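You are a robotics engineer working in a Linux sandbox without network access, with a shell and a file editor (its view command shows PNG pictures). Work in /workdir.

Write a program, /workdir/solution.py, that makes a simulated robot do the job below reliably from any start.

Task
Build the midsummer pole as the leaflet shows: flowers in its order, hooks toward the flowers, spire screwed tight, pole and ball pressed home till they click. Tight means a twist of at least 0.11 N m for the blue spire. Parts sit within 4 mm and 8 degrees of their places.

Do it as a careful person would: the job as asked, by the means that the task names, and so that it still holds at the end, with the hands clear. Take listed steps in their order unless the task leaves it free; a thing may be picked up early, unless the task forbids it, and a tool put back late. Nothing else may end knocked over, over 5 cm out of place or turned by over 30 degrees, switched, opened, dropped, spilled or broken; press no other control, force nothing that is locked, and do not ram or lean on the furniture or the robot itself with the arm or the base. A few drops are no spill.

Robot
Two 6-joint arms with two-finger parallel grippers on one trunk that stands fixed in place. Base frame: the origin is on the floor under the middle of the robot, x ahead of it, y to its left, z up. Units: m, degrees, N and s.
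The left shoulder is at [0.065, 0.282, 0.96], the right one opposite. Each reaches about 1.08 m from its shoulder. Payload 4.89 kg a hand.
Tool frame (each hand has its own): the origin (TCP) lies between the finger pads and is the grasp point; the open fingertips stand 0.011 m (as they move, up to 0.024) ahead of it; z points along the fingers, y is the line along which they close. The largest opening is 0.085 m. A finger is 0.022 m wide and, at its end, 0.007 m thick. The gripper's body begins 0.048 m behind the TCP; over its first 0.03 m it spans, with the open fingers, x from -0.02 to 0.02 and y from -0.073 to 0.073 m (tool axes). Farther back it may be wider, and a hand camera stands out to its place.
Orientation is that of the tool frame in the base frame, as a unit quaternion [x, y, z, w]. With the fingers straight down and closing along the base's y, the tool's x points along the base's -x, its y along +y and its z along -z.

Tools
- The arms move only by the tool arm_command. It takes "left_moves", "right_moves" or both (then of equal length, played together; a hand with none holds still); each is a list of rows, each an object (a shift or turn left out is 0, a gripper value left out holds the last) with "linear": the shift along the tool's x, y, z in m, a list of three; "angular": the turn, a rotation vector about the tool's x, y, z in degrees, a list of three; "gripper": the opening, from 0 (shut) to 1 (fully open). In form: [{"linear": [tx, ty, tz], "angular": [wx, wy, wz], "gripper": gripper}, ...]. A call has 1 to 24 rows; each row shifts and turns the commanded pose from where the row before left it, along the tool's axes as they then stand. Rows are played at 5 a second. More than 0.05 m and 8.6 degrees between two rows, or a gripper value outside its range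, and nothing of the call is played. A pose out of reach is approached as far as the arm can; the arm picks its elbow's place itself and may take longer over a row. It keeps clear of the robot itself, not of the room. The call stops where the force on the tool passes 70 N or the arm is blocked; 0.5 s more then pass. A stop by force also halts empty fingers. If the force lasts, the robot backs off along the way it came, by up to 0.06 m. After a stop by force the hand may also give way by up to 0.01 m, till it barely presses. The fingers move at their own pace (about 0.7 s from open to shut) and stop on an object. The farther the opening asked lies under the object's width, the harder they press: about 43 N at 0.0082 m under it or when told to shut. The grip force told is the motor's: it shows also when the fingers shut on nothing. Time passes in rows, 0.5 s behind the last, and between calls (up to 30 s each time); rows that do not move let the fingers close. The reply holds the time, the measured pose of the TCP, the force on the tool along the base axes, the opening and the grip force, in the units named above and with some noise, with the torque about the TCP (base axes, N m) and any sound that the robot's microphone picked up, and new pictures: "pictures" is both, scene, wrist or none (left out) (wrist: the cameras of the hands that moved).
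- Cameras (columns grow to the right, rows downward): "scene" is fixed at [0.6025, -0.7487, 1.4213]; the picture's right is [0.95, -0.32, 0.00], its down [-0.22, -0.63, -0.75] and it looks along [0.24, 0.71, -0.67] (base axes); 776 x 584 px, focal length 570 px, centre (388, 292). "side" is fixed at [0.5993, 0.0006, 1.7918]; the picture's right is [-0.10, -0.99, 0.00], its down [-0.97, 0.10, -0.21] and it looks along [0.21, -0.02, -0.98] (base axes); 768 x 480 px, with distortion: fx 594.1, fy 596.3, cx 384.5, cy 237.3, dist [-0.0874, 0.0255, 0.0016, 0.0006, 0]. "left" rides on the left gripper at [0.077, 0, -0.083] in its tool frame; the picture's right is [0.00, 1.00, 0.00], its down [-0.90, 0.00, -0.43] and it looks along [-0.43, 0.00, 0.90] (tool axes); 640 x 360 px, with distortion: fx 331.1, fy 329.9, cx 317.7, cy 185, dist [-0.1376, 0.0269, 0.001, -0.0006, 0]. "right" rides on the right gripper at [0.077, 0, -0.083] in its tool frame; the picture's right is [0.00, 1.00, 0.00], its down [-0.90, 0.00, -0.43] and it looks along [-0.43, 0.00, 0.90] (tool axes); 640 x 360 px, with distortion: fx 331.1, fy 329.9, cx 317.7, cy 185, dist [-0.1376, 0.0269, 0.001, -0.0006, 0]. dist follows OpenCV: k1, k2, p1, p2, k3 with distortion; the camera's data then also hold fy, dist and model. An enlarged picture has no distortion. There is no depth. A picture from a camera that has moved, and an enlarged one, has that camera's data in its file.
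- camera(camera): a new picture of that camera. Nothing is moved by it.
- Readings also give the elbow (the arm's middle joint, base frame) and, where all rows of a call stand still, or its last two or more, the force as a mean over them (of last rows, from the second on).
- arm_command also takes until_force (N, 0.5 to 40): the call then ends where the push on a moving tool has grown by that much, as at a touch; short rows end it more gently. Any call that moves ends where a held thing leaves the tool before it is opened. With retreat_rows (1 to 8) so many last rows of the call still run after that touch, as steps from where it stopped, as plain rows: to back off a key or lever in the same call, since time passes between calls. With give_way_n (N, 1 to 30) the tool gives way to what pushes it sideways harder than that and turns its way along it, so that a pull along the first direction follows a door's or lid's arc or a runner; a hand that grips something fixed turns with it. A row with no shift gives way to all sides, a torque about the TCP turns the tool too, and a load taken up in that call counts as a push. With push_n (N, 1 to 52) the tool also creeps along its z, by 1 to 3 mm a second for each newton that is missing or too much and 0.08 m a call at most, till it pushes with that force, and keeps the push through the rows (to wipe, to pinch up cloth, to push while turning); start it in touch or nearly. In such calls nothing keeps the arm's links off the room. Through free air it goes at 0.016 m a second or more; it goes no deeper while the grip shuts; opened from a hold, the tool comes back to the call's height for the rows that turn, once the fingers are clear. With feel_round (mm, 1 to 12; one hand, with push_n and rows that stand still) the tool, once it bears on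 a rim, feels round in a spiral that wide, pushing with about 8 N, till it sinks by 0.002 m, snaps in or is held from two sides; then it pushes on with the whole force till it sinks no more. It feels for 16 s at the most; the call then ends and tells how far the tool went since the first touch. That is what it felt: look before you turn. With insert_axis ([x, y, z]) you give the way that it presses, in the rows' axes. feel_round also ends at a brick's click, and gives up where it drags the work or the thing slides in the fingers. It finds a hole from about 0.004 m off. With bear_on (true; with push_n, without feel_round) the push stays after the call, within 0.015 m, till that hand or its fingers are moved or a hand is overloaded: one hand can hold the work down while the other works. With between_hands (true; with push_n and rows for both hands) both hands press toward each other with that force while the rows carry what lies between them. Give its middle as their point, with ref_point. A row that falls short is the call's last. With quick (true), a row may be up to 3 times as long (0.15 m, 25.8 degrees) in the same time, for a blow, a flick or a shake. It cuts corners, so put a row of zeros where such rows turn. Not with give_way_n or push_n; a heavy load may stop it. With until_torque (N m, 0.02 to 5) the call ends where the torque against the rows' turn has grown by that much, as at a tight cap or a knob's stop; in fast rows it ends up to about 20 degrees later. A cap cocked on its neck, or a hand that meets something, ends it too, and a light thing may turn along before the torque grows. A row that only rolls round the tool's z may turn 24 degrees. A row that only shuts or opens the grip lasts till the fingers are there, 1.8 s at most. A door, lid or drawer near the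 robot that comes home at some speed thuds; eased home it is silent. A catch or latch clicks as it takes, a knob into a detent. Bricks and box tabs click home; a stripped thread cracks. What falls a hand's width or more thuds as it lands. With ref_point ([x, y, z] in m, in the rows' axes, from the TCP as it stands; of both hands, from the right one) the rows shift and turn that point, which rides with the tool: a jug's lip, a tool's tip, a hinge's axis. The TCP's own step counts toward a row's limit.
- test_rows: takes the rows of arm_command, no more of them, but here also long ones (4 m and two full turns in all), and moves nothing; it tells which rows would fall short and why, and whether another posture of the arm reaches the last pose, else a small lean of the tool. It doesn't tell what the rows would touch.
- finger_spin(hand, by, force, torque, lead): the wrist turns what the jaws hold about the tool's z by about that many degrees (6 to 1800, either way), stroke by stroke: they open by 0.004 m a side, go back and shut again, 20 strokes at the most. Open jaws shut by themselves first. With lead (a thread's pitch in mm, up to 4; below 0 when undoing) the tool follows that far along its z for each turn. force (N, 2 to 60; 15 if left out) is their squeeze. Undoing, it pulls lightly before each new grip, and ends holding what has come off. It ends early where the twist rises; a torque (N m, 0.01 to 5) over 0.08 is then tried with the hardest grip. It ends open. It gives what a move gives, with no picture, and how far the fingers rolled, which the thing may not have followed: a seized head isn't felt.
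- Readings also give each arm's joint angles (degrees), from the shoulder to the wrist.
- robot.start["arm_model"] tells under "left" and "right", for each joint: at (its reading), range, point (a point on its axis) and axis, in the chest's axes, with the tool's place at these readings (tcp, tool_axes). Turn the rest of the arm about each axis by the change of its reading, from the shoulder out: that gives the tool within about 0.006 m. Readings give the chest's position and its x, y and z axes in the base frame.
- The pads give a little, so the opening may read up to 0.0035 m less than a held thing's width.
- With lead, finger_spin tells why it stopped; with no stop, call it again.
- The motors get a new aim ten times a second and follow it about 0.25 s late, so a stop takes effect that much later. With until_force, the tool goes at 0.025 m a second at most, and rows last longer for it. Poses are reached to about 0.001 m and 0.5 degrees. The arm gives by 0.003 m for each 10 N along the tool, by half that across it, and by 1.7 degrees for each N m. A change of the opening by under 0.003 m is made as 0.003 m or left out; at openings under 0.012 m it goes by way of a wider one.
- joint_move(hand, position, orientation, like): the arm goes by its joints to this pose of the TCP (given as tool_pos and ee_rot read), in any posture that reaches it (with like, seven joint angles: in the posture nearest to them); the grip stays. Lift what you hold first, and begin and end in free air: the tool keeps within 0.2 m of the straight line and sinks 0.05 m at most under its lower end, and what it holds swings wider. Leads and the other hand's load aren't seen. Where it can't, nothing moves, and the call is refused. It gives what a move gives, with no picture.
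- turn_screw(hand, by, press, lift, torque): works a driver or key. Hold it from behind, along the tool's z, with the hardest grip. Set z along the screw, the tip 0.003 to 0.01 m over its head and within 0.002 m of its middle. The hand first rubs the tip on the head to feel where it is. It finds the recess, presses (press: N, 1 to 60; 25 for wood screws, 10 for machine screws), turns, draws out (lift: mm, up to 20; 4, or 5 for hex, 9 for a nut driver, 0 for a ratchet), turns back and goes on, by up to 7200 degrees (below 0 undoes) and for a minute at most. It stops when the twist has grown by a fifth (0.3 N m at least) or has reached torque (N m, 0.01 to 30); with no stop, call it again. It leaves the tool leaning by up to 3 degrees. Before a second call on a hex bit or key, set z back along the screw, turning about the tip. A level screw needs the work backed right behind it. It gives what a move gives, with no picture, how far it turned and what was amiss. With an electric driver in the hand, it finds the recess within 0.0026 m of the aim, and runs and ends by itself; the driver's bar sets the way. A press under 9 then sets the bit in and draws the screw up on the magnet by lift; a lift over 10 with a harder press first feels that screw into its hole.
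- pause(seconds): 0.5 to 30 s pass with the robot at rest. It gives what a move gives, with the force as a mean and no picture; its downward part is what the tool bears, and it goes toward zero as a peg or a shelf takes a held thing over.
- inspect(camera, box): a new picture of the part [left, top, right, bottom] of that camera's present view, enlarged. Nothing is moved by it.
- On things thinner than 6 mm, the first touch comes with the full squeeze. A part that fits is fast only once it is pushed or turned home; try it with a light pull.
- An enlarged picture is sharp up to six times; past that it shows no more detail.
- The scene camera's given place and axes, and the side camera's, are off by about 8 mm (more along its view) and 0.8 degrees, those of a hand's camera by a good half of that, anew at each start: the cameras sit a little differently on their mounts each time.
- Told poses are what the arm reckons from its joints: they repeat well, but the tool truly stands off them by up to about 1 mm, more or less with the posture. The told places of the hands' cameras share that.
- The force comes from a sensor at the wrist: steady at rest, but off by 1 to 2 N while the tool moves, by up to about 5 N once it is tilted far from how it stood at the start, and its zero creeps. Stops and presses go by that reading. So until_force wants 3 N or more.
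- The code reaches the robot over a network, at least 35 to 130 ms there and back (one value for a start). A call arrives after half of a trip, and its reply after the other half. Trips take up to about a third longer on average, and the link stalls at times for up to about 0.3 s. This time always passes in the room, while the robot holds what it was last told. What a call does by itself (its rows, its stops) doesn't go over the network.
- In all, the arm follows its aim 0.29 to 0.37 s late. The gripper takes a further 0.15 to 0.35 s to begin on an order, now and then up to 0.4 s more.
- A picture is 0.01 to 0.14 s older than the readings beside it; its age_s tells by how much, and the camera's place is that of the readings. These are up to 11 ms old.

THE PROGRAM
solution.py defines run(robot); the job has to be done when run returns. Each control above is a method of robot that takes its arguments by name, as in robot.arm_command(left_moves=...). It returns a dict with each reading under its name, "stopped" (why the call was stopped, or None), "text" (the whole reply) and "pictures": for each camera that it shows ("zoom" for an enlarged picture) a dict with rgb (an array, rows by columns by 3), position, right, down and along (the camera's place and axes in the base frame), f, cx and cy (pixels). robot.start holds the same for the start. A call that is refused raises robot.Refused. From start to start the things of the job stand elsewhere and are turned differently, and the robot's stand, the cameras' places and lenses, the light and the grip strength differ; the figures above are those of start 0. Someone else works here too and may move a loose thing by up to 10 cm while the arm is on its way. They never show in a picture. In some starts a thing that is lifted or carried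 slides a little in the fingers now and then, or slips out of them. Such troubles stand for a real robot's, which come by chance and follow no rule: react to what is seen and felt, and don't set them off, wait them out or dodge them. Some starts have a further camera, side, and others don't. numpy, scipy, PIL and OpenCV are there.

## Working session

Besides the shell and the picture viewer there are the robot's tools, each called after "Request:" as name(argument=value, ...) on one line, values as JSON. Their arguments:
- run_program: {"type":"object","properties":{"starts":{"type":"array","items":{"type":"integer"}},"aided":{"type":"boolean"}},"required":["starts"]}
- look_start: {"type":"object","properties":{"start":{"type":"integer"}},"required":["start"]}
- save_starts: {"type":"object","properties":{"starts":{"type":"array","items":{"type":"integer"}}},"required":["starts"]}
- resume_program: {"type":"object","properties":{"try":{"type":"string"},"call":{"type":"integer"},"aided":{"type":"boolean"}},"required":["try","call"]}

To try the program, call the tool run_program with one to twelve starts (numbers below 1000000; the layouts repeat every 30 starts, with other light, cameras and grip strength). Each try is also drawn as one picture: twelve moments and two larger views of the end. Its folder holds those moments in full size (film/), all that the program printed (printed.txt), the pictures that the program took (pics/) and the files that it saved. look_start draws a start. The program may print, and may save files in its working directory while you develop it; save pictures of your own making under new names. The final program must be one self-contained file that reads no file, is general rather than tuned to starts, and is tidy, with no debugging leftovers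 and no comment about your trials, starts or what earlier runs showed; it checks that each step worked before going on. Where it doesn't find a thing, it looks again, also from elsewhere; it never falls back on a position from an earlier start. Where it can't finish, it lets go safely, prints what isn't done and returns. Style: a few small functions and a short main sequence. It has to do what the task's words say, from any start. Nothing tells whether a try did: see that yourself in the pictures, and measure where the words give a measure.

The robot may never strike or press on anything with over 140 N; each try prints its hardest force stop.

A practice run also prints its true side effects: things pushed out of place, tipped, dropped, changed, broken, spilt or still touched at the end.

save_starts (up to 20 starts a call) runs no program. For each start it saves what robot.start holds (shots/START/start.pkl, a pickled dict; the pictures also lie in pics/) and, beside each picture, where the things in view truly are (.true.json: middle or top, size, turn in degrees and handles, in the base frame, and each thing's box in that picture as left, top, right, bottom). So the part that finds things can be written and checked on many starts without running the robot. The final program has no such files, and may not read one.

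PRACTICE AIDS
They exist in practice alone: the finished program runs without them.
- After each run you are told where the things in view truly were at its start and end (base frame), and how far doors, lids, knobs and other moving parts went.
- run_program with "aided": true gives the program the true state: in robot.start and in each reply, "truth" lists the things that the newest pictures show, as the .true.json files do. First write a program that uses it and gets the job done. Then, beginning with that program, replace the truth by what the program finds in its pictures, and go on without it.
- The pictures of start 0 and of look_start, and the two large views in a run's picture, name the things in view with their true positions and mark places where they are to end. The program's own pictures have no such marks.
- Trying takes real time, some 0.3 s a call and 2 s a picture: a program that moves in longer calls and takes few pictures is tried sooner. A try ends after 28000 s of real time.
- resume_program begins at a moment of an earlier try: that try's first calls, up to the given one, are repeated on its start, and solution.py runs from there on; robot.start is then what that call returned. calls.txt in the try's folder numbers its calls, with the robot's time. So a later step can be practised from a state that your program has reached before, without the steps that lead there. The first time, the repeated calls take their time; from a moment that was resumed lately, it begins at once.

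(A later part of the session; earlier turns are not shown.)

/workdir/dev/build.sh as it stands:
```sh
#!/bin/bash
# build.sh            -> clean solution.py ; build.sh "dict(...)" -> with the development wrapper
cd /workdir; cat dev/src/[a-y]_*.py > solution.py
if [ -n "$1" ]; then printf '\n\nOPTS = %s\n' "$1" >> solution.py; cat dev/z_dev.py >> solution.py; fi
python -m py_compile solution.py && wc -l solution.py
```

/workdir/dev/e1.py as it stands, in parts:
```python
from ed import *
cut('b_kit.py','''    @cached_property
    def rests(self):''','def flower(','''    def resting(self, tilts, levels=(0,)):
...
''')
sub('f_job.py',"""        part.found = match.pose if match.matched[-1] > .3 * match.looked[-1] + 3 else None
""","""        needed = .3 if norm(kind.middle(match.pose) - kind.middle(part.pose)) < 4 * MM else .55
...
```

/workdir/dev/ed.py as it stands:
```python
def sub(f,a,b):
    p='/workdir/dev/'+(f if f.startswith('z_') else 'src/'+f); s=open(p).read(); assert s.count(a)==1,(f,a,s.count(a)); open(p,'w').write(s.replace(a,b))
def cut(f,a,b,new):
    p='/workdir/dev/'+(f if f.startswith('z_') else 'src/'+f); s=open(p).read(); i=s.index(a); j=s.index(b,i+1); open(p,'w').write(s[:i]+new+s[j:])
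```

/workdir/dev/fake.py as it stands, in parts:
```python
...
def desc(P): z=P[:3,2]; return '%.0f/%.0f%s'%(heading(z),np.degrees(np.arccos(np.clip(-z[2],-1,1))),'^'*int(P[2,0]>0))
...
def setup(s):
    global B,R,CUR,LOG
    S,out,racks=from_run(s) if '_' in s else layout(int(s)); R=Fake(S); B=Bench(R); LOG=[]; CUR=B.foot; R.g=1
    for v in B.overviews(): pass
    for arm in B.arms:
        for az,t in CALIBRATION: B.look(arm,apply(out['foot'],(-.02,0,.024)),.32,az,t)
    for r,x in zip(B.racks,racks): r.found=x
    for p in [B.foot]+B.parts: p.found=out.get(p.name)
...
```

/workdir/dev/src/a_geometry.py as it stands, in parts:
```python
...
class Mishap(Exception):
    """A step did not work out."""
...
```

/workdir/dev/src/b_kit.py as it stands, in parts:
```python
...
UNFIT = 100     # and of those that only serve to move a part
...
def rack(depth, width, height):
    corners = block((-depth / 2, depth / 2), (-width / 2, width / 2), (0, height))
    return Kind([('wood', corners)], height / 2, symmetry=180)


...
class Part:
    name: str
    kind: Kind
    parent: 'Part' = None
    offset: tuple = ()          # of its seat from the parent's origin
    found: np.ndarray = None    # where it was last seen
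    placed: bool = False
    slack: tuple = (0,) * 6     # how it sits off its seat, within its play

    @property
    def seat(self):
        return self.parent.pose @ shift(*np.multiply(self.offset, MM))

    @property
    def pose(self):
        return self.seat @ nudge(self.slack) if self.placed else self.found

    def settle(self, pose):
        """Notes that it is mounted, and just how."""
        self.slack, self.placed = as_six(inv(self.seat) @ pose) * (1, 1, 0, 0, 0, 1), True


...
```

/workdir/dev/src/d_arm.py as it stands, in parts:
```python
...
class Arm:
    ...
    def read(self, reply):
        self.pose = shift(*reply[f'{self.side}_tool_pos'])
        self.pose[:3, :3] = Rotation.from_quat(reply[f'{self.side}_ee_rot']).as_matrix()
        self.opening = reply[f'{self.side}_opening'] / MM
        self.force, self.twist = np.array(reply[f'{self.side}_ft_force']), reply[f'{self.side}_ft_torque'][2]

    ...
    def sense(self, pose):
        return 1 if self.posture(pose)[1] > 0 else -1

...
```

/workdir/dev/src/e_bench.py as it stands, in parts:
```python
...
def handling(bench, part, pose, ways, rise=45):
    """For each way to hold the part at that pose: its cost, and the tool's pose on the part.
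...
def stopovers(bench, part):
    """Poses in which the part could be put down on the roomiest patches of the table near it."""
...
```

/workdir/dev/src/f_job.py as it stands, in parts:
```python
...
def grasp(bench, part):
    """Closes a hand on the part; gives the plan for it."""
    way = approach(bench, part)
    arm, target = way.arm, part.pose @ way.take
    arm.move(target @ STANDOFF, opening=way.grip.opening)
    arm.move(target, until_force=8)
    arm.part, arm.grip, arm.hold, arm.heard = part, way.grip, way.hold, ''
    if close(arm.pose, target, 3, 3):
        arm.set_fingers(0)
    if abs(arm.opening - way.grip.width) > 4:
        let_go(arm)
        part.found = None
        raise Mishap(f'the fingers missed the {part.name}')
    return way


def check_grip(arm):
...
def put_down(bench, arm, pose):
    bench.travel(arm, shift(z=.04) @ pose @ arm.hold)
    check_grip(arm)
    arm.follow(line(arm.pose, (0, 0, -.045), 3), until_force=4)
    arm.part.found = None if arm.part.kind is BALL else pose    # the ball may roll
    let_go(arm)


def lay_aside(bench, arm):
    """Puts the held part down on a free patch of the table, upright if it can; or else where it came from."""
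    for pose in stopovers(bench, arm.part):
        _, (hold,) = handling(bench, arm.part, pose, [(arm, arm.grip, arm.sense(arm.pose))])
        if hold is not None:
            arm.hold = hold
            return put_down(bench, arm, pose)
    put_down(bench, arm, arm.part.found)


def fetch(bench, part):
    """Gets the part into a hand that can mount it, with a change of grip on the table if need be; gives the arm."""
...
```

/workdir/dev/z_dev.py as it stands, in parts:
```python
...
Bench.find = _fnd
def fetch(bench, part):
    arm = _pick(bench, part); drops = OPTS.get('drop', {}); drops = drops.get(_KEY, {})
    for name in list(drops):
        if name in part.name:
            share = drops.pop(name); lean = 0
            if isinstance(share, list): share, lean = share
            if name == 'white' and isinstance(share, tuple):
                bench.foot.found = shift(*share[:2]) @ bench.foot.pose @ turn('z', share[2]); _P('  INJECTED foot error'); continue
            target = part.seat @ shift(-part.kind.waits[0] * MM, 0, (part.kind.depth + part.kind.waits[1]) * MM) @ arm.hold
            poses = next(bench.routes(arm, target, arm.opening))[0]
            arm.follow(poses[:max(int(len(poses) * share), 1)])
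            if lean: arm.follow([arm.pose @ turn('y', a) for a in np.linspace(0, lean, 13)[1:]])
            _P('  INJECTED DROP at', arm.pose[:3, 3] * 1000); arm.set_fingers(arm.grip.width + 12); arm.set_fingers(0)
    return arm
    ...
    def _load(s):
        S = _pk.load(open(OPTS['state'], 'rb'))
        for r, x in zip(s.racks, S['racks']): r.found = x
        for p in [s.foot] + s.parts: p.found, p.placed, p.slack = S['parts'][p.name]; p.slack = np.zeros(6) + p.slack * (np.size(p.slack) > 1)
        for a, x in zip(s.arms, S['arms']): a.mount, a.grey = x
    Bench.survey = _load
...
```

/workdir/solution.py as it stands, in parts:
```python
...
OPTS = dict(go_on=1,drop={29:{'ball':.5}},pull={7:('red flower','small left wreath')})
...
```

```bash
cd /workdir; export OMP_NUM_THREADS=1; cat > dev/t33.py <<'E'
import sys; sys.argv=['x']
src=open('/workdir/dev/fake.py').read().split("if __name__")[0]; exec(src)
for s in ('7','23','0'):
    setup(s)
    for p in B.parts: p.placed=True
    for p in B.parts:
        if not (p.kind.stands and not p.kind.clicks): continue
        p.placed=False; p.found=p.seat
        ways=list(product(B.arms,[g for g in p.kind.grips if g.rank<UNFIT],(1,)))
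        c,h=handling(B,p,p.seat,ways,p.kind.depth+3); k=np.argmin(c+[w[1].rank for w in ways])
        print(s,p.name,np.isfinite(c).sum(),len(c),(round(c[k],1),ways[k][0].side,ways[k][1].rank,ways[k][1].opening,desc(p.seat@h[k])) if np.isfinite(c[k]) else None)
        p.placed=True
E
python dev/t33.py; tail -8 runs/039_start7/out.txt | cut -c1-200
```

```text
7 white flower 70 624 (np.float64(0.5), 'left', 0, 40, '-45/30')
7 blue flower 14 624 (np.float64(7.0), 'left', 2, 40, '-60/46')
7 yellow flower 0 624 None
7 pink flower 0 624 None
7 red flower 0 624 None
7 purple flower 12 624 (np.float64(7.9), 'right', 2, 40, '90/46')
7 orange flower 56 624 (np.float64(1.2), 'right', 0, 40, '75/30')
7 left birch 14 84 (np.float64(1.1), 'left', 0, 47, '-75/35')
7 right birch 14 84 (np.float64(1.6), 'right', 1, 47, '90/43')
7 large left wreath 18 28 (np.float64(0.1), 'right', 0, 64.6, '15/40')
7 large right wreath 14 28 (np.float64(0.1), 'right', 0, 64.6, '15/40')
7 small left wreath 26 28 (np.float64(1.0), 'right', 2, 54.8, '15/52')
7 small right wreath 26 28 (np.float64(1.0), 'right', 2, 54.8, '15/52')
23 white flower 38 624 (np.float64(1.0), 'left', 0, 40, '-72/30')
23 blue flower 8 624 (np.float64(7.7), 'left', 2, 40, '-87/46')
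23 yellow flower 0 624 None
23 pink flower 0 624 None
23 red flower 0 624 None
23 purple flower 12 624 (np.float64(7.2), 'right', 2, 40, '63/46')
23 orange flower 74 624 (np.float64(0.7), 'right', 0, 40, '48/30')
23 left birch 8 84 (np.float64(1.0), 'left', 2, 47, '-72/51')
23 right birch 18 84 (np.float64(1.3), 'right', 0, 47, '78/35')
23 large left wreath 16 28 (np.float64(0.0), 'left', 0, 64.6, '-12/40')
23 large right wreath 16 28 (np.float64(0.2), 'left', 0, 64.6, '-12/40')
23 small left wreath 24 28 (np.float64(1.1), 'left', 2, 54.8, '-12/52')
23 small right wreath 24 28 (np.float64(1.1), 'left', 2, 54.8, '-12/52')
0 white flower 50 624 (np.float64(0.7), 'left', 0, 40, '-56/30')
0 blue flower 10 624 (np.float64(7.3), 'left', 2, 40, '-71/46')
0 yellow flower 0 624 None
0 pink flower 0 624 None
0 red flower 0 624 None
0 purple flower 10 624 (np.float64(7.6), 'right', 2, 40, '79/46')
0 orange flower 54 624 (np.float64(1.0), 'right', 0, 40, '64/30')
0 left birch 12 84 (np.float64(1.0), 'left', 1, 47, '-71/43')
0 right birch 14 84 (np.float64(1.3), 'right', 1, 47, '79/43')
0 large left wreath 16 28 (np.float64(0.3), 'right', 0, 64.6, '4/40')
0 large right wreath 18 28 (np.float64(0.1), 'right', 0, 64.6, '4/40')
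0 small left wreath 26 28 (np.float64(1.2), 'right', 2, 54.8, '4/52')
0 small right wreath 26 28 (np.float64(1.1), 'right', 2, 54.8, '4/52')
    reg [881, 882] [ 0.2  0.  -0. ] [-0.   0.   0.1] 0.60 [236  99] drift [0.8 0.5]
   measure vs seat [-1.2 -0.4  0.2] [ 0.2 -0.1  0. ] | vs guess [-1.2 -0.4  0.2] [ 0.2 -0.1  0. ] free 0.62 [182  73]
== review
! mishap: there is no way to take the red flower
  884 t=1781.8 l travel<stand_back n=24 p=[ 520.6  520.7 1079. ] F=[ 0.5  1.1 -0.3] T=[-0.14, 0.06, -0.03] o=50.7
  885 t=1782.7 l travel<stand_back n=1 p=[ 520.8  520.6 1078.9] F=[ 0.5  1.1 -0.3] T=[-0.13, 0.06, -0.04] o=50.7
  887 t=1786.6 r travel<stand_back n=15 p=[ 518.7 -519.1 1082.6] F=[-1.7 -2.  -0.1] T=[0.29, -0.22, 0.09] o=35.9
END t=1786.6 real=2924
```

```bash
cd /workdir; ls runs/039_start23/state*; grep -n -B3 -A3 "== review" runs/039_start23/out.txt | cut -c1-150; sed -n '545,556p' runs/039_start23/calls.txt | cut -c1-140; sed -n '258,275p' runs/039_start28/out.txt | sed 's/ [a-z]* joints allow.*\]//' | cut -c1-190;  sed -n '252,258p' runs/039_start28/out.txt | sed 's/ [a-z]* joints allow.*\]//' | cut -c1-190
```

```text
runs/039_start23/state040.pkl
runs/039_start23/state059.pkl
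runs/039_start23/state082.pkl
runs/039_start23/state102.pkl
runs/039_start23/state122.pkl
runs/039_start23/state142.pkl
runs/039_start23/state162.pkl
runs/039_start23/state182.pkl
runs/039_start23/state204.pkl
runs/039_start23/state223.pkl
runs/039_start23/state258.pkl
runs/039_start23/state279.pkl
runs/039_start23/state302.pkl
runs/039_start23/state322.pkl
runs/039_start23/state419.pkl
runs/039_start23/state438.pkl
runs/039_start23/state457.pkl
runs/039_start23/state506.pkl
runs/039_start23/state529.pkl
runs/039_start23/state586.pkl
531-  548 t=1064.5 l let_go<mount n=4 p=[ 851.   -68.8 1020.6] F=[-1.7 -0.8 -0.1] T=[0.1, -0.21, 0.1] o=50.8
532-    reg [549, 550] [0.2 0.5 0. ] [ 0.   0.  -0.2] 0.61 [243 122] drift [0.6 0.8]
533-   measure vs seat [-0.2 -0.5  0.3] [0.2 0.5 1.4] | vs guess [-0.2 -0.5  0.3] [0.2 0.5 1.4] free 0.70 [170  98]
534:== review
535-  552 t=1067.5 l look<review n=8 p=[ 694.8   59.6 1003.2] F=[-1.6 -1.1  0.2] T=[0.16, -0.17, 0.15] o=50.8
536-  555 t=1070.9 r look<review n=12 p=[ 693.6 -138.7 1003.1] F=[0.1 0.6 0.6] T=[-0.06, 0.05, -0.04] o=36.0
537-    rest [553, 556] [-2.5  0.1 -0. ] [ 0.   0.  -0.7] 0.57 [220 210]
545 1059.0 s arm_command
546 1061.7 s arm_command
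547 1063.0 s arm_command
548 1064.5 s arm_command
549 1064.6 s inspect
550 1064.8 s inspect
551 1065.2 s test_rows
552 1067.5 s arm_command
553 1067.6 s inspect
554 1067.8 s test_rows
555 1070.9 s arm_command
556 1071.0 s inspect
  254 t=430.2 l grasp<fetch n=3 p=[ 724.9 -282.7  771.1] F=[ 0.3 -1.7 -1. ] T=[-0.13, -0.03, 0.04] o=36.0 stopped in row 3 (left hand): the force on the tool changed by as much as was asked
  255 t=431.7 l set_fingers<let_go n=1 p=[ 724.9 -282.4  770.8] F=[ 0.3 -0.8 -1.9] T=[-0.14, 0.02, 0.03] o=32.0
  256 t=433.3 l let_go<grasp n=4 p=[ 718.5 -240.5  812.9] F=[ 0.2 -1.2 -2. ] T=[-0.12, -0.02, 0.05] o=32.0
! mishap: the fingers missed the long bar
  find long bar
  258 t=438.9 l look<overviews n=24 p=[ 730.6  261.7 1019. ] F=[ 0.  -0.2 -0.3] T=[0.03, -0.01, -0.02] o=32.0
  259 t=441.2 l look<overviews n=8 p=[ 732.7  335.8 1049.6] F=[-0.4 -0.3 -1. ] T=[0.02, -0.07, -0.01] o=32.0
  262 t=444.3 l look<overviews n=11 p=[ 818.1  230.2 1042.8] F=[-0.7 -0.1 -0.2] T=[0.02, -0.1, 0.0] o=32.0
  265 t=446.5 l look<overviews n=6 p=[ 721.1  158.2 1078.9] F=[-0.5  0.5 -0.3] T=[-0.07, -0.05, -0.01] o=32.0
  268 t=449.2 r look<overviews n=9 p=[ 733.2 -416.7 1049.5] F=[-0.1  0.5  0.5] T=[-0.09, -0.01, -0.01] o=33.6
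  271 t=452.3 r look<overviews n=11 p=[ 817.9 -310.1 1042.7] F=[-0.1  0.1 -0.1] T=[-0.03, -0.02, -0.01] o=33.6
  274 t=454.4 r look<overviews n=6 p=[ 721.4 -240.7 1080.7] F=[0.4 0.8 0.1] T=[-0.09, 0.06, 0.01] o=33.6
  stock rack [889.2 236.2 740. ] 176 [89, 59, 34, 31]
  stock rack [ 927.5 -346.3  740. ] 3 [90, 62, 35, 32]
  stock rack [737.8 278.2 740. ] 176 [84, 41, 34, 31]
  stock long bar [ 762.7 -263.4  740. ] 10 [74, 55, 46, 37]
  stock sleeve [ 833.5 -448.5  740. ] -0 [91, 35, 29, 28]
  stock short bar [ 838.6 -275.3  740. ] -2 [79, 57, 56, 56]
  248 t=415.2 r travel<approach n=22 p=[ 518.6 -517.9 1083. ] F=[0.4 0.8 0.5] T=[-0.15, 0.11, -0.04] o=33.6
  250 t=421.0 l travel<approach n=24 p=[ 702.  -104.4  874.6] F=[-0.4  0.2 -0.6] T=[-0.05, -0.02, 0.01] o=36.0
  251 t=425.2 l travel<approach n=17 p=[ 718.8 -240.   808.3] F=[ 0.4 -1.  -1.7] T=[-0.1, 0.01, 0.03] o=36.0
    rest [252] [ 0.  -1.6 -0. ] [ 0. -0. -0.] 0.86 [225]
   plan left c9 w22/36 -81/45^ > -69/45^  cpu 0.1
  253 t=426.8 l grasp<fetch n=3 p=[ 718.9 -242.1  807.6] F=[ 0.1 -0.8 -1.4] T=[-0.09, -0.01, 0.06] o=36.0
  254 t=430.2 l grasp<fetch n=3 p=[ 724.9 -282.7  771.1] F=[ 0.3 -1.7 -1. ] T=[-0.13, -0.03, 0.04] o=36.0 stopped in row 3 (left hand): the force on the tool changed by as much as was asked
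```

```bash
cd /workdir; dev/build.sh "dict(state='/workdir/runs/039_start23/state586.pkl',call=550,pull={23:('white flower','small left wreath','large right wreath')})"
```

```text
1491 solution.py
```

Request:
resume_program(try="039_start23", call=550)

```text
start 23: the program ran to its end; ended at 1639 s after 189 calls; force stops 0; side effects: none; picture: runs/040_start23/film.png
truly, at the start (base frame, m): pole foot middle [0.904, -0.039, 0.752], turned -102.0 degrees; long crossbar middle [0.735, -0.331, 0.747], turned -78.0 degrees; large wreath middle [0.736, 0.373, 0.771], turned -67.0 degrees; large wreath middle [0.765, 0.306, 0.771], turned -67.0 degrees; short crossbar middle [0.835, -0.278, 0.747], turned -78.0 degrees; small wreath middle [0.794, 0.24, 0.766], turned -67.0 degrees; small wreath middle [0.822, 0.174, 0.766], turned -67.0 degrees; pole sleeve middle [0.839, -0.385, 0.763], turned -82.0 degrees; white flower middle [0.9, 0.18, 0.775], turned -95.0 degrees; blue flower middle [0.965, 0.262, 0.775], turned -95.0 degrees; yellow flower middle [0.914, 0.354, 0.775], turned -95.0 degrees; pink flower middle [0.96, 0.204, 0.775], turned -95.0 degrees; red flower middle [0.905, 0.238, 0.775], turned -95.0 degrees; purple flower middle [0.91, 0.296, 0.775], turned -95.0 degrees; orange flower middle [0.97, 0.32, 0.775], turned -95.0 degrees; little birch middle [0.943, -0.284, 0.796], turned -93.0 degrees
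truly, at the end (base frame, m): pole foot middle [0.92, -0.053, 0.752], turned -100.0 degrees; long crossbar middle [0.924, -0.054, 0.915], turned -100.0 degrees; large wreath middle [0.886, -0.139, 0.902], turned -9.0 degrees; large wreath middle [0.926, 0.038, 0.898], turned -100.0 degrees; short crossbar middle [0.924, -0.054, 0.975], turned -101.0 degrees; small wreath middle [0.921, -0.01, 0.963], turned -104.0 degrees; small wreath middle [0.91, -0.094, 0.964], turned -102.0 degrees; pole sleeve middle [0.939, -0.056, 0.945], turned -62.0 degrees; white flower middle [0.765, -0.044, 0.749], turned 106.0 degrees; blue flower middle [0.887, 0.028, 0.775], turned -43.0 degrees; yellow flower middle [0.881, -0.008, 0.775], turned -160.0 degrees; pink flower middle [0.875, -0.045, 0.775], turned -160.0 degrees; red flower middle [0.868, -0.083, 0.775], turned -161.0 degrees; purple flower middle [0.862, -0.118, 0.775], turned -160.0 degrees; orange flower middle [0.855, -0.154, 0.775], turned -161.0 degrees; little birch middle [0.98, 0.041, 0.796], turned -72.0 degrees
Stopped: there is no way to take the small left wreath. Not done: small left wreath
```

```bash
cd /workdir; sed 's/ [a-z]* joints allow.*\]//' runs/040_start23/out.txt | cut -c1-200 | grep -v "stock" | head -150
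```

```text
== review
   plan left c1 w26/40 -73/30 > -74/30  cpu 2.1
  552 t=1070.5 l travel<approach n=13 p=[884.9 113.3 861.4] F=[-0.5 -0.2  0.7] T=[0.13, -0.06, 0.03] o=39.6
    rest [553] [ 0.8 -1.5  0. ] [ 0.  -0.  58.3] 0.64 [74]
   plan left c2 w26/40 -75/30 > -74/30  cpu 1.8
  554 t=1073.8 l grasp<fetch n=3 p=[886.4 111.4 861.7] F=[-1.  -0.1  0.7] T=[0.09, -0.11, 0.06] o=39.6
  555 t=1077.0 l grasp<fetch n=3 p=[895.3  83.5 811.2] F=[-0.7  0.1  0.9] T=[0.09, -0.06, 0.04] o=39.6
  556 t=1078.5 l set_fingers<grasp n=1 p=[895.3  83.5 811.4] F=[-0.7 -0.1  1.4] T=[0.1, -0.07, 0.04] o=26.0
  557 t=1081.0 l withdraw<fetch n=4 p=[895.2  84.4 849.7] F=[-0.6  0.   0.2] T=[0.08, -0.06, 0.02] o=26.0
  558 t=1082.3 l withdraw<fetch n=3 p=[895.2  84.4 849.6] F=[-0.8 -0.1  0.1] T=[0.09, -0.09, 0.04] o=26.0
  560 t=1088.4 l travel<put_down n=24 p=[705.6 -36.6 803.5] F=[-2.5 -1.1  0.1] T=[0.08, -0.22, 0.11] o=26.0
  561 t=1089.9 l travel<put_down n=4 p=[729.6 -41.2 800.9] F=[-2.4 -0.9  0. ] T=[0.06, -0.22, 0.11] o=26.0
  562 t=1093.5 l put_down<lay_aside n=15 p=[730.2 -41.3 763.9] F=[-2.5 -1.3  0.5] T=[0.09, -0.23, 0.15] o=26.0 stopped in row 15 (left hand): the force on the tool changed by as much as was asked
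  563 t=1094.8 l set_fingers<let_go n=1 p=[730.2 -41.3 763.9] F=[-2.3 -1.2 -0.1] T=[0.09, -0.22, 0.15] o=36.4
  564 t=1096.3 l let_go<put_down n=4 p=[683.2 -41.4 802.4] F=[-2.3 -0.9 -0.3] T=[0.07, -0.23, 0.09] o=36.4
  INJECTED removal of white flower
   plan right c-1 w50.6/64.6 -13/40 > -14/40  cpu 0.4
  566 t=1101.7 r travel<approach n=20 p=[ 840.2 -120.   955.5] F=[-0.7  0.9  0.1] T=[-0.07, -0.07, -0.05] o=64.8
    rest [567] [0.2 1.2 0. ] [0.  0.  0.7] 0.75 [198]
   plan right c-1 w50.6/64.6 -13/40 > -14/40  cpu 0.4
  568 t=1103.6 r grasp<fetch n=3 p=[ 839.4 -119.5  955.7] F=[-0.4  0.6  0.2] T=[-0.04, -0.02, -0.04] o=64.8
  569 t=1106.9 r grasp<fetch n=4 p=[ 877.2 -127.8  909.3] F=[-0.6  0.7  0.5] T=[-0.05, -0.02, -0.05] o=64.8
  570 t=1109.0 r set_fingers<grasp n=1 p=[ 877.2 -127.8  909.4] F=[-0.9  0.9  0.4] T=[-0.08, -0.06, -0.05] o=50.4
  571 t=1110.6 r withdraw<fetch n=3 p=[ 877.1 -127.7  927.4] F=[-0.7  0.8 -0.3] T=[-0.08, -0.08, -0.06] o=50.4
  572 t=1112.9 r withdraw<fetch n=3 p=[ 844.7 -119.7  927.2] F=[-0.3  0.7  0.4] T=[-0.06, 0.01, -0.05] o=50.4
  574 t=1117.5 r travel<put_down n=4 GUARDED p=[ 877.  -127.6  950.1] F=[-0.7  1.9 -5.1] T=[-0.11, -0.02, -0.09] o=50.4
  575 t=1118.8 r put_down<lay_aside n=15 p=[ 876.8 -127.6  947.1] F=[-0.5  0.5 -4. ] T=[-0.04, -0.02, -0.06] o=50.4 stopped in row 3 (right hand): the force on the tool changed by as much as was asked
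  576 t=1120.1 r set_fingers<let_go n=1 p=[ 876.9 -127.5  947.3] F=[-0.2  0.8  0.3] T=[-0.06, -0.01, -0.07] o=60.4
  577 t=1121.4 r let_go<put_down n=3 p=[ 839.9 -118.8  993. ] F=[-0.5  0.8  0.2] T=[-0.05, -0.01, -0.05] o=60.4
  INJECTED removal of large right wreath
   plan left c4 w40.8/54.8 -15/52 > -16/52  cpu 0.4
  579 t=1126.5 r travel<approach n=19 p=[ 519.7 -520.3 1079.5] F=[0.3 1.3 0.3] T=[-0.17, 0.05, -0.06] o=60.4
  581 t=1132.2 l travel<approach n=24 p=[ 801.    -2.  1013.3] F=[-0.6 -0.4  0.1] T=[0.08, -0.09, 0.02] o=55.6
  582 t=1136.1 l travel<approach n=16 p=[ 859.4   17.3 1010.4] F=[-2.1 -0.9  0.5] T=[0.1, -0.13, 0.19] o=55.6
    rest [583] [ 5.8 -6.8  0. ] [  0.    0.  -39.4] 0.43 [87]
  find small left wreath
  585 t=1139.8 l look<overviews n=13 p=[ 733.5  335.6 1050.1] F=[-0.1 -0.5  0.2] T=[0.09, -0.03, 0.01] o=55.6
  588 t=1143.0 l look<overviews n=11 p=[ 819.8  229.3 1043.7] F=[-0.5 -0.1  0. ] T=[0.01, -0.07, 0.01] o=55.6
  591 t=1145.2 l look<overviews n=6 p=[ 723.   160.3 1080. ] F=[ 0.4 -0.2 -0.1] T=[0.03, 0.07, -0.01] o=55.6
  594 t=1148.2 r look<overviews n=10 p=[ 733.4 -415.4 1048.4] F=[-0.4  0.2  0.7] T=[-0.04, -0.06, -0.02] o=60.4
  597 t=1151.4 r look<overviews n=11 p=[ 818.5 -310.4 1043.3] F=[-0.1  0.1  0.6] T=[0.0, -0.02, -0.02] o=60.4
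  600 t=1153.6 r look<overviews n=6 p=[ 722.7 -239.2 1079.8] F=[0.1 0.1 0.3] T=[0.0, -0.01, 0.01] o=60.4
  search [586, 589, 592, 595, 598, 601] cpu 50 [855.8 -32.9 784.9] up1.00 0.34| [851.5 -65.1 784.9] up1.00 0.28| [949.8 -55.  768.8] up0.00 0.27| [949.8 -55.  768.8] up-0.00 0.27| [950.  -54.8 768.7] 
  603 t=1187.4 l look<examine n=14 p=[815.9  24.1 901.2] F=[-0.5 -0.2  0.4] T=[0.07, -0.05, 0.03] o=55.6
  606 t=1191.0 l look<examine n=13 p=[806.6 -32.8 911.9] F=[-0.5 -0.5 -0.1] T=[0.06, -0.08, 0.01] o=55.6
  609 t=1194.6 r look<examine n=13 p=[ 520.3 -519.8 1079.3] F=[0.2 1.2 0.8] T=[-0.14, 0.06, -0.05] o=60.4
  611 t=1197.5 l look<examine n=10 p=[ 785.1 -103.1  951.7] F=[-0.4 -0.5 -0.7] T=[0.07, -0.07, 0.01] o=55.6
  search [604, 607, 612] cpu 15 [855.4 -22.4 769.8] up-0.87 0.24| [855.4 -22.4 769.8] up-0.87 0.24| [855.4 -22.4 769.8] up0.87 0.24| [855.4 -22.4 769.8] up0.87 0.24| [846.5 -26.7 782.8] up-0.87 0.21|
  614 t=1220.9 l look<examine n=24 p=[ 517.9  519.  1081.1] F=[-0.5 -0.6  0. ] T=[0.11, -0.08, 0.03] o=55.6
  616 t=1225.1 r look<examine n=17 p=[ 784.3 -158.2  941.9] F=[-0.1  0.4  1.2] T=[-0.08, -0.01, 0.0] o=60.4
  619 t=1229.0 r look<examine n=14 p=[815.7 -64.8 977.2] F=[0.1 0.  0.3] T=[0.01, 0.0, 0.01] o=60.4
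  622 t=1232.2 r look<examine n=11 p=[808.4 -22.9 906.3] F=[0.  0.  0.3] T=[0.02, -0.01, 0.03] o=60.4
  search [617, 620, 623] cpu 19 [856.5 -21.  769.8] up-0.87 0.22| [856.5 -21.  769.8] up0.87 0.22| [844.8 -85.8 784.9] up1.00 0.17| [844.8 -85.8 784.9] up-1.00 0.17| [844.8 -85.8 784.9] up-1.00 0.17|
  625 t=1259.4 r look<examine n=22 p=[ 860.  -183.6  969.4] F=[0.  1.  1.2] T=[-0.16, 0.01, -0.02] o=60.4
  628 t=1263.0 r look<examine n=13 p=[830.  -54.7 992.4] F=[0.1 0.3 0.8] T=[-0.02, 0.03, 0.01] o=60.4
  631 t=1266.3 r look<examine n=11 p=[815.8  78.2 939.2] F=[-0.5  0.  -0.1] T=[0.01, -0.07, 0.05] o=60.4
  search [626, 629, 632] cpu 21 [947.5 -52.8 768.7] up-0.00 0.19| [947.5 -52.8 768.7] up0.00 0.19| [947.4 -53.  768.7] up-0.00 0.19| [947.4 -53.  768.7] up0.00 0.19| [976.7 -48.1 776.9] up-0.50 0.18|
  634 t=1294.9 r look<examine n=24 p=[ 522.3 -520.7 1080.5] F=[0.6 0.9 0.7] T=[-0.11, 0.1, -0.03] o=60.4
  636 t=1299.8 l look<examine n=20 p=[824.6  79.5 900. ] F=[-0.6  0.   0.8] T=[0.06, -0.07, 0.01] o=55.6
  639 t=1303.4 l look<examine n=13 p=[815.4  20.9 911.3] F=[-0.2 -0.1 -0.3] T=[0.01, -0.03, 0.0] o=55.6
  642 t=1306.6 l look<examine n=11 p=[794.9 -48.5 952.9] F=[-0.5 -0.3 -0.7] T=[0.05, -0.09, -0.02] o=55.6
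  search [637, 640, 643] cpu 17 [862.1  59.5 769.8] up-0.87 0.36| [862.1  59.5 769.8] up0.87 0.36| [865.2  14.1 782.8] up-0.87 0.20| [865.2  14.1 782.8] up0.87 0.20| [867.5 -11.5 772. ] up1.00 0.19|
  645 t=1332.0 l look<examine n=22 p=[944.  123.3 885.8] F=[-0.8 -0.1  0.4] T=[0.05, -0.1, 0.03] o=55.6
  648 t=1335.6 l look<examine n=13 p=[866.   66.5 992.9] F=[-0.9  0.1 -0.5] T=[-0.02, -0.15, -0.01] o=55.2
  651 t=1340.9 l travel<look n=21 p=[ 518.3  518.3 1079.6] F=[-0.9 -0.3 -0.2] T=[0.05, -0.16, 0.02] o=55.6
  search [646, 649, 652] cpu 14 [983.7  83.  769.8] up-0.87 0.17| [983.7  83.  769.8] up0.87 0.17| [978.2  26.8 771.9] up1.00 0.16| [978.2  26.8 771.9] up-1.00 0.16| [978.2  26.8 771.9] up-1.00 0.16|
  654 t=1361.5 r look<examine n=16 p=[ 792.9 -220.9  898.9] F=[-0.3  0.5  0.6] T=[-0.1, -0.06, -0.01] o=60.4
  657 t=1365.3 r look<examine n=14 p=[ 797.1 -160.6  975.6] F=[0.1 0.3 0.4] T=[-0.03, -0.01, 0.01] o=60.4
  660 t=1368.5 r look<examine n=11 p=[ 789.4 -118.   907.1] F=[-0.4  0.6  0.4] T=[-0.08, -0.05, 0.02] o=60.4
  search [655, 658, 661] cpu 15 [ 846.4 -170.4  760.9] up1.00 0.23| [ 846.4 -170.4  760.9] up-1.00 0.23| [ 846.4 -170.4  760.9] up-1.00 0.23| [ 845.  -161.8  763.8] up-0.50 0.14| [ 845.  -161.8  763.8
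  663 t=1390.0 r look<overviews n=19 p=[ 520.5 -520.8 1078.4] F=[0.1 1.  1. ] T=[-0.15, 0.05, -0.02] o=60.4
  665 t=1394.7 l look<overviews n=19 p=[ 669.7   31.3 1079.3] F=[ 0.3  0.3 -0.4] T=[-0.03, 0.05, 0.01] o=55.6
  668 t=1399.0 l look<overviews n=15 p=[ 740.8  438.  1039.5] F=[-0.2 -0.5 -0.4] T=[0.09, -0.07, 0.01] o=55.6
  671 t=1402.2 l look<overviews n=11 p=[ 813.9  163.9 1020.7] F=[-0.1  0.2 -0.1] T=[0.0, -0.02, -0.01] o=55.6
  674 t=1406.4 r look<overviews n=16 p=[ 673.3 -112.  1081.1] F=[ 0.3 -0.2  0.7] T=[0.03, -0.01, 0.01] o=60.4
  677 t=1410.6 r look<overviews n=15 p=[ 740.1 -517.9 1036.1] F=[-0.1  0.7  0.5] T=[-0.1, -0.01, 0.0] o=60.4
  680 t=1413.8 r look<overviews n=11 p=[ 813.3 -245.5 1021.9] F=[0.2 0.8 1.1] T=[-0.15, 0.01, 0.01] o=60.4
  search [666, 669, 672, 675, 678, 681] cpu 40 [1083.5   37.4  760.9] up1.00 0.39| [1125.   453.3  761. ] up1.00 0.36| [ 837.1 -154.8  760.9] up1.00 0.29| [948.4 -55.1 768.7] up0.00 0.26| [948.4 -55.1
  683 t=1446.6 l look<examine n=9 p=[997.5 160.4 884.8] F=[-0.8  0.5  0.9] T=[0.04, -0.05, 0.04] o=55.6
  686 t=1450.3 l look<examine n=13 p=[867.9  36.8 895.6] F=[-1.7 -0.7  0.4] T=[0.06, -0.17, 0.07] o=55.2
  689 t=1455.7 l travel<look n=22 p=[ 521.1  520.8 1079.6] F=[-0.8 -0.4 -0.3] T=[0.06, -0.14, 0.03] o=55.6
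  search [684, 687, 690] cpu 25 [1084.7   26.6  766.4] up1.00 0.26| [1119.9   62.4  752.8] up-0.50 0.25| [1119.9   62.4  752.8] up0.50 0.25| [1067.    42.9  769.8] up-0.87 0.24| [1067.    42.9  769.8]
  692 t=1488.0 l look<examine n=20 p=[1022.7  597.4  840.8] F=[-1.6  0.   1. ] T=[0.12, -0.08, 0.14] o=55.6
  695 t=1491.8 l look<examine n=14 p=[1044.2  453.2  870.3] F=[-1.  -0.4 -0.2] T=[0.05, -0.15, 0.03] o=55.6
  698 t=1495.0 l look<examine n=11 p=[1026.9  354.9  896.8] F=[-1.2 -0.3 -0.6] T=[0.03, -0.17, -0.03] o=55.6
  search [693, 696, 699] cpu 10 [1132.9  405.4  763.8] up-0.50 0.08| [1132.9  405.4  763.8] up0.50 0.08| [1147.   413.2  752.8] up-0.50 0.07| [1147.   413.2  752.8] up0.50 0.07| [1137.5  405.8  752.8]
  701 t=1511.9 l look<examine n=21 p=[1021.1  175.7  868.8] F=[-0.8  0.2  0.6] T=[0.06, -0.06, 0.04] o=55.6
  704 t=1517.5 l travel<look n=23 p=[ 520.2  520.  1079.7] F=[-0.8 -0.4  0.1] T=[0.07, -0.12, 0.03] o=55.6
  707 t=1519.1 l travel<look n=3 p=[ 520.3  520.  1079.7] F=[-0.8 -0.5 -0.1] T=[0.06, -0.13, 0.04] o=55.6
  search [702, 705, 708] cpu 26 [1118.    42.6  752.9] up-0.50 0.45| [1118.    42.6  752.9] up0.50 0.45| [1118.    42.3  752.9] up-0.50 0.44| [1118.    42.3  752.9] up0.50 0.44| [1070.    44.8  758.8]
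  710 t=1551.3 r travel<look n=15 p=[ 519.4 -519.6 1079.6] F=[0.5 1.3 0.7] T=[-0.19, 0.08, -0.03] o=60.4
  713 t=1556.1 r look<examine n=19 p=[1006.4 -630.3  912.8] F=[-0.1  1.1  0.3] T=[-0.13, 0.0, -0.04] o=60.4
  716 t=1559.3 r look<examine n=11 p=[1035.5 -530.9  902.7] F=[-0.3  0.6 -0.1] T=[-0.09, -0.04, 0.01] o=60.4
  search [711, 714, 717] cpu 11 [1125.  -625.   766.4] up1.00 0.00| [1086.  -640.   766.4] up1.00 0.00| [1161.  -622.   766.4] up1.00 0.00| [1116. -622.  761.] up1.00 0.00| [1137. -616.  761.] up1.00 
  719 t=1577.7 r travel<look n=20 p=[ 520.  -520.7 1080.5] F=[0.3 1.1 0.5] T=[-0.14, 0.04, -0.04] o=60.4
  722 t=1582.7 r look<examine n=20 p=[1044.5 -536.1  890.2] F=[-0.7  0.9  0.6] T=[-0.11, -0.07, -0.02] o=60.4
  725 t=1585.9 r look<examine n=11 p=[1038.5 -405.5  915.2] F=[-0.3  0.5 -0.3] T=[-0.07, -0.06, 0.02] o=60.4
  search [720, 723, 726] cpu 4
  728 t=1595.6 l look<examine n=22 p=[1022.9  215.2  870. ] F=[-1.   0.3  0.5] T=[0.03, -0.1, 0.06] o=55.6
  731 t=1601.0 l travel<look n=22 p=[ 519.6  520.5 1078.4] F=[-0.7 -0.4 -0.1] T=[0.07, -0.12, 0.05] o=55.6
  734 t=1602.7 l travel<look n=3 p=[ 519.7  520.6 1080.5] F=[-0.9 -0.1 -0.1] T=[0.01, -0.15, 0.03] o=55.6
  search [729, 732, 735] cpu 24 [1097.7   46.8  763.9] up-0.50 0.32| [1097.7   46.8  763.9] up-0.50 0.32| [1097.7   46.8  763.9] up0.50 0.32| [1097.7   46.8  763.9] up0.50 0.32| [1097.2   50.1  763.8]
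  found small left wreath [1112.1   40.7  762.7] axis [0.69, 0.42, -0.58]
! mishap: there is no way to take the small left wreath
  737 t=1634.2 l travel<stand_back n=3 p=[ 520.3  520.3 1079.7] F=[-0.7 -0.4 -0.3] T=[0.07, -0.12, 0.03] o=55.6
  739 t=1639.1 r travel<stand_back n=20 p=[ 520.7 -521.1 1081.3] F=[0.4 1.3 0.7] T=[-0.16, 0.08, -0.03] o=60.4
END t=1639.1 real=816
```

```bash
cd /workdir; export OMP_NUM_THREADS=1; python - <<'E'
exec(open('/workdir/dev/ed.py').read())
cut('f_job.py','def lay_aside(','def fetch(','''def lay_aside(bench, arm):
    """Puts the held part down on a free patch of the table, upright if it can, or else back in its rack."""
    for pose in stopovers(bench, arm.part) + [arm.part.source]:
        _, (hold,) = handling(bench, arm.part, pose, [(arm, arm.grip, arm.sense(arm.pose))])
        if hold is not None:
            arm.hold = hold
            return put_down(bench, arm, pose)
    raise Mishap(f'there is no place to put the {arm.part.name} down')


''')
sub('f_job.py',"""        raise Mishap(f'the fingers missed the {part.name}')
""","""        raise Mishap(f'the fingers missed the {part.name}')
    if part.source is None:
        part.source = part.found
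""")
sub('b_kit.py',"    placed: bool = False\n","    source: np.ndarray = None   # where it was first taken from\n    placed: bool = False\n")
sub('z_dev.py',"        for a, x in zip(s.arms, S['arms'])","""        first = _pk.load(open(sorted(__import__('glob').glob(OPTS['state'].rsplit('/', 1)[0] + '/state*.pkl'))[0], 'rb'))
        for p in s.parts: p.source = first['parts'][p.name][0] if p.placed else None
        for a, x in zip(s.arms, S['arms'])""")
E
dev/build.sh "dict(state='/workdir/runs/039_start23/state586.pkl',call=550,pull={23:('white flower','small left wreath','large right wreath')})"
```

```text
1496 solution.py
```

Request:
resume_program(try="039_start23", call=550)

```text
start 23: the program ran to its end; ended at 1157 s after 45 calls; force stops 0; side effects: none; picture: runs/041_start23/film.png
truly, at the start (base frame, m): pole foot middle [0.904, -0.039, 0.752], turned -102.0 degrees; long crossbar middle [0.735, -0.331, 0.747], turned -78.0 degrees; large wreath middle [0.736, 0.373, 0.771], turned -67.0 degrees; large wreath middle [0.765, 0.306, 0.771], turned -67.0 degrees; short crossbar middle [0.835, -0.278, 0.747], turned -78.0 degrees; small wreath middle [0.794, 0.24, 0.766], turned -67.0 degrees; small wreath middle [0.822, 0.174, 0.766], turned -67.0 degrees; pole sleeve middle [0.839, -0.385, 0.763], turned -82.0 degrees; white flower middle [0.9, 0.18, 0.775], turned -95.0 degrees; blue flower middle [0.965, 0.262, 0.775], turned -95.0 degrees; yellow flower middle [0.914, 0.354, 0.775], turned -95.0 degrees; pink flower middle [0.96, 0.204, 0.775], turned -95.0 degrees; red flower middle [0.905, 0.238, 0.775], turned -95.0 degrees; purple flower middle [0.91, 0.296, 0.775], turned -95.0 degrees; orange flower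 middle [0.97, 0.32, 0.775], turned -95.0 degrees; little birch middle [0.943, -0.284, 0.796], turned -93.0 degrees
truly, at the end (base frame, m): pole foot middle [0.92, -0.052, 0.752], turned -100.0 degrees; long crossbar middle [0.925, -0.053, 0.915], turned -100.0 degrees; large wreath middle [0.887, -0.139, 0.902], turned -79.0 degrees; large wreath middle [0.928, 0.039, 0.898], turned -100.0 degrees; short crossbar middle [0.925, -0.054, 0.975], turned -101.0 degrees; small wreath middle [0.924, -0.011, 0.964], turned -81.0 degrees; small wreath middle [0.912, -0.094, 0.963], turned -101.0 degrees; pole sleeve middle [0.939, -0.056, 0.945], turned -62.0 degrees; white flower middle [0.762, -0.037, 0.749], turned 120.0 degrees; blue flower middle [0.888, 0.028, 0.775], turned -42.0 degrees; yellow flower middle [0.882, -0.009, 0.775], turned -160.0 degrees; pink flower middle [0.876, -0.044, 0.775], turned -160.0 degrees; red flower middle [0.868, -0.081, 0.775], turned -161.0 degrees; purple flower middle [0.863, -0.118, 0.775], turned -160.0 degrees; orange flower middle [0.856, -0.154, 0.775], turned -162.0 degrees; little birch middle [0.978, 0.042, 0.796], turned -72.0 degrees
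Stopped: the fingers missed the small left wreath. Not done: small left wreath
```

```bash
cd /workdir; sed 's/ [a-z]* joints allow.*\]//' runs/041_start23/out.txt | cut -c1-200 | grep -v "stock" | sed -n '15,70p'
```

```text
  564 t=1097.0 l let_go<put_down n=4 p=[683.4 -40.  802.1] F=[-2.1 -0.8 -0.4] T=[0.07, -0.24, 0.09] o=36.4
  INJECTED removal of white flower
   plan right c-1 w50.6/64.6 -13/40 > -14/40  cpu 0.5
  566 t=1102.3 r travel<approach n=20 p=[ 840.3 -120.4  954.9] F=[-0.7  0.7  0.6] T=[-0.06, -0.03, -0.03] o=64.8
    rest [567] [0.5 1.1 0. ] [0.  0.  1.1] 0.74 [195]
   plan right c-1 w50.6/64.6 -12/40 > -14/40  cpu 0.5
  568 t=1104.4 r grasp<fetch n=3 p=[ 840.4 -119.3  955.9] F=[-0.2  0.7  0. ] T=[-0.07, -0.03, -0.06] o=64.8
  569 t=1107.7 r grasp<fetch n=4 p=[ 877.8 -127.5  909.4] F=[-0.6  0.5  0.2] T=[-0.04, -0.04, -0.03] o=64.8
  570 t=1109.7 r set_fingers<grasp n=1 p=[ 877.7 -127.4  909.6] F=[-0.7  0.8  0.5] T=[-0.06, -0.02, -0.04] o=50.4
  571 t=1111.3 r withdraw<fetch n=3 p=[ 877.8 -127.4  927.3] F=[-0.4  0.8 -0.3] T=[-0.08, -0.05, -0.08] o=50.4
  572 t=1113.6 r withdraw<fetch n=3 p=[ 845.3 -119.3  927.7] F=[-0.2  0.2  0.5] T=[0.02, 0.04, -0.02] o=50.4
  574 t=1118.7 r travel<put_down n=4 GUARDED p=[ 877.4 -128.   949. ] F=[ 0.   2.  -6.1] T=[-0.06, -0.02, -0.05] o=50.4
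  575 t=1120.0 r put_down<lay_aside n=15 p=[ 876.7 -127.9  945.3] F=[-0.8  0.4 -4.3] T=[-0.06, -0.04, -0.06] o=50.4 stopped in row 4 (right hand): the force on the tool changed by as much as was asked
  576 t=1121.3 r set_fingers<let_go n=1 p=[ 876.8 -127.8  945.7] F=[-0.4  0.8  0. ] T=[-0.06, -0.04, -0.05] o=60.4
  577 t=1122.7 r let_go<put_down n=3 p=[ 839.5 -120.4  991.5] F=[-0.8  0.9 -0.2] T=[-0.08, -0.1, -0.06] o=60.4
  INJECTED removal of large right wreath
   plan left c4 w40.8/54.8 -15/52 > -16/52  cpu 0.4
  579 t=1127.7 r travel<approach n=19 p=[ 520.2 -519.5 1079.1] F=[0.  1.3 0.3] T=[-0.16, 0.01, -0.07] o=60.4
  581 t=1133.5 l travel<approach n=24 p=[ 800.8   -1.9 1012.3] F=[-0.5 -0.3 -0.2] T=[0.06, -0.09, 0.02] o=55.2
  582 t=1137.5 l travel<approach n=16 p=[ 858.4   16.6 1010.6] F=[-2.2 -0.9  0.4] T=[0.09, -0.15, 0.18] o=55.2
    rest [583] [ 5.3 -8.5 -0. ] [  0.    0.  -16.2] 0.58 [122]
   plan left c4 w40.8/54.8 -31/52 > -16/52  cpu 0.4
   plan left c4 w40.8/54.8 -31/52 > -16/52  cpu 0.4
  585 t=1140.2 l travel<approach n=5 p=[ 871.9   24.6 1010.4] F=[-1.7 -0.7  0.3] T=[0.1, -0.12, 0.16] o=55.2
    rest [586] [ 1.7  0.1 -0. ] [ 0.   0.  -4.6] 0.45 [101]
   plan left c7 w40.8/54.8 -36/52 > -16/52  cpu 0.4
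  587 t=1142.1 l grasp<fetch n=3 p=[ 875.4   28.1 1009.8] F=[-1.8 -0.7  0.5] T=[0.12, -0.11, 0.2] o=55.2
  588 t=1145.4 l grasp<fetch n=4 p=[914.8   0.3 973.2] F=[-1.7 -0.3  0.5] T=[0.08, -0.09, 0.13] o=55.2
  589 t=1147.1 l set_fingers<grasp n=1 p=[913.6   0.1 973.8] F=[-4.2 -0.2  1.8] T=[0.01, -0.05, -0.1] o=19.2
  590 t=1148.6 l set_fingers<let_go n=1 p=[914.7  -0.4 972.8] F=[-1.7 -0.5  0.8] T=[0.12, -0.06, 0.16] o=50.8
  591 t=1150.0 l let_go<grasp n=3 p=[ 875.9   28.1 1010. ] F=[-1.5 -0.5  0.8] T=[0.14, -0.06, 0.13] o=50.8
! mishap: the fingers missed the small left wreath
  593 t=1155.2 l travel<stand_back n=22 p=[ 519.5  519.8 1081.1] F=[-0.6 -0.3  0.1] T=[0.06, -0.09, 0.03] o=50.8
  595 t=1156.7 r travel<stand_back n=3 p=[ 520.4 -520.6 1080. ] F=[0.  0.6 0.5] T=[-0.09, 0.02, -0.04] o=60.4
END t=1156.7 real=90
```

```bash
cd /workdir; grep -n "source" solution.py; ls runs/039_start23/state*| head -2; ls runs/041_start23 | head -20; python - <<'E'
import pickle
S=pickle.load(open('/workdir/runs/039_start23/state040.pkl','rb'))
for k,v in S['parts'].items(): print(k, None if v[0] is None else v[0][:3,3].round(3), v[1])
E
```

```text
288:    source: np.ndarray = None   # where it was first taken from
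1019:    if part.source is None:
1020:        part.source = part.found
1056:    for pose in stopovers(bench, arm.part) + [arm.part.source]:
1478:        for p in s.parts: p.source = first['parts'][p.name][0] if p.placed else None
runs/039_start23/state040.pkl
runs/039_start23/state059.pkl
calls.txt
film
film.png
out.txt
pics
printed.txt
rec.pkl
solution.py
start.pkl
state595.pkl
v553_review.jpg
v567_review.jpg
v583_review.jpg
v586_review.jpg
foot [ 0.924 -0.041  0.74 ] False
white flower [0.9   0.182 0.746] False
blue flower [0.965 0.264 0.746] False
yellow flower [0.914 0.355 0.746] False
pink flower [0.96  0.206 0.746] False
red flower [0.904 0.24  0.746] False
purple flower [0.909 0.297 0.746] False
orange flower [0.97  0.322 0.746] False
left birch [ 0.943 -0.283  0.746] False
right birch [ 0.94  -0.358  0.746] False
pole [ 0.937 -0.438  0.746] False
long bar [ 0.75  -0.327  0.74 ] False
sleeve [ 0.839 -0.384  0.74 ] False
short bar [ 0.85  -0.273  0.74 ] False
spire [ 0.754 -0.126  0.74 ] False
ball [ 0.726 -0.035  0.74 ] False
large left wreath [0.765 0.308 0.746] False
large right wreath None False
small left wreath [0.793 0.241 0.746] False
small right wreath [0.738 0.375 0.746] False
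```

```bash
cd /workdir; dev/build.sh "dict(state='/workdir/runs/039_start23/state586.pkl',call=550,pull={23:('white flower','small left wreath','large left wreath')})"; grep -n "wreath" runs/039_start23/out.txt | grep "stock\|find\|found\|==" | cut -c1-140
```

```text
1496 solution.py
46:  stock large left wreath [764.6 307.7 746. ] 23 [70, 32, 29, 25]
47:  stock large right wreath NO [70, 32, 29, 25]
48:  stock small left wreath [793.2 241.4 746. ] 23 [64, 58, 57, 55]
49:  stock small right wreath [737.6 374.7 746. ] 25 [64, 58, 57, 55]
433:== large left wreath after call 438 t=846.4
452:== large right wreath after call 457 t=877.6
453:  find large right wreath
463:  stock large right wreath [735.8 373.8 746. ] 22 [70, 32, 30, 24]
464:  stock small left wreath [793.2 241.6 746. ] 23 [63, 59, 58, 27]
465:  stock small right wreath [821.9 176.  746. ] 23 [63, 59, 58, 27]
471:  found large right wreath [736.3 374.2 771.3] axis [0.0, -0.0, 1.0]
492:== small left wreath after call 506 t=1000.6
514:== small right wreath after call 529 t=1030.5
```

Request:
resume_program(try="039_start23", call=550)

```text
start 23: the program ran to its end; ended at 4816 s after 1070 calls; force stops 0; side effects: none; picture: runs/042_start23/film.png
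truly, at the start (base frame, m): pole foot middle [0.904, -0.039, 0.752], turned -102.0 degrees; long crossbar middle [0.735, -0.331, 0.747], turned -78.0 degrees; large wreath middle [0.736, 0.373, 0.771], turned -67.0 degrees; large wreath middle [0.765, 0.306, 0.771], turned -67.0 degrees; short crossbar middle [0.835, -0.278, 0.747], turned -78.0 degrees; small wreath middle [0.794, 0.24, 0.766], turned -67.0 degrees; small wreath middle [0.822, 0.174, 0.766], turned -67.0 degrees; pole sleeve middle [0.839, -0.385, 0.763], turned -82.0 degrees; white flower middle [0.9, 0.18, 0.775], turned -95.0 degrees; blue flower middle [0.965, 0.262, 0.775], turned -95.0 degrees; yellow flower middle [0.914, 0.354, 0.775], turned -95.0 degrees; pink flower middle [0.96, 0.204, 0.775], turned -95.0 degrees; red flower middle [0.905, 0.238, 0.775], turned -95.0 degrees; purple flower middle [0.91, 0.296, 0.775], turned -95.0 degrees; orange flower middle [0.97, 0.32, 0.775], turned -95.0 degrees; little birch middle [0.943, -0.284, 0.796], turned -93.0 degrees
truly, at the end (base frame, m): pole foot middle [0.913, -0.042, 0.752], turned -104.0 degrees; long crossbar middle [0.918, -0.043, 0.915], turned -104.0 degrees; large wreath middle [0.886, -0.131, 0.898], turned -104.0 degrees; large wreath middle [0.734, 0.293, 0.754], turned -64.0 degrees; short crossbar middle [0.918, -0.044, 0.975], turned -105.0 degrees; small wreath middle [0.793, 0.241, 0.766], turned -66.0 degrees; small wreath middle [0.898, -0.082, 0.963], turned -105.0 degrees; pole sleeve middle [0.932, -0.047, 0.945], turned -66.0 degrees; white flower middle [0.895, 0.076, 0.775], turned -104.0 degrees; blue flower middle [0.886, 0.04, 0.775], turned -46.0 degrees; yellow flower middle [0.878, 0.004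, 0.775], turned -164.0 degrees; pink flower middle [0.869, -0.031, 0.775], turned -164.0 degrees; red flower middle [0.859, -0.068, 0.775], turned -165.0 degrees; purple flower middle [0.851, -0.104, 0.775], turned -164.0 degrees; orange flower middle [0.842, -0.139, 0.775], turned -165.0 degrees; little birch middle [0.981, 0.051, 0.796], turned -76.0 degrees
Trouble: the large left wreath is not found.
Trouble: the large left wreath is not found.
Trouble: the large left wreath is not found.
Trouble: the large left wreath is not found.
Trouble: there is no way to take the large left wreath.
Trouble: the large left wreath is not found.
Stopped: the large left wreath could not be mounted. Not done: large left wreath, small left wreath
```

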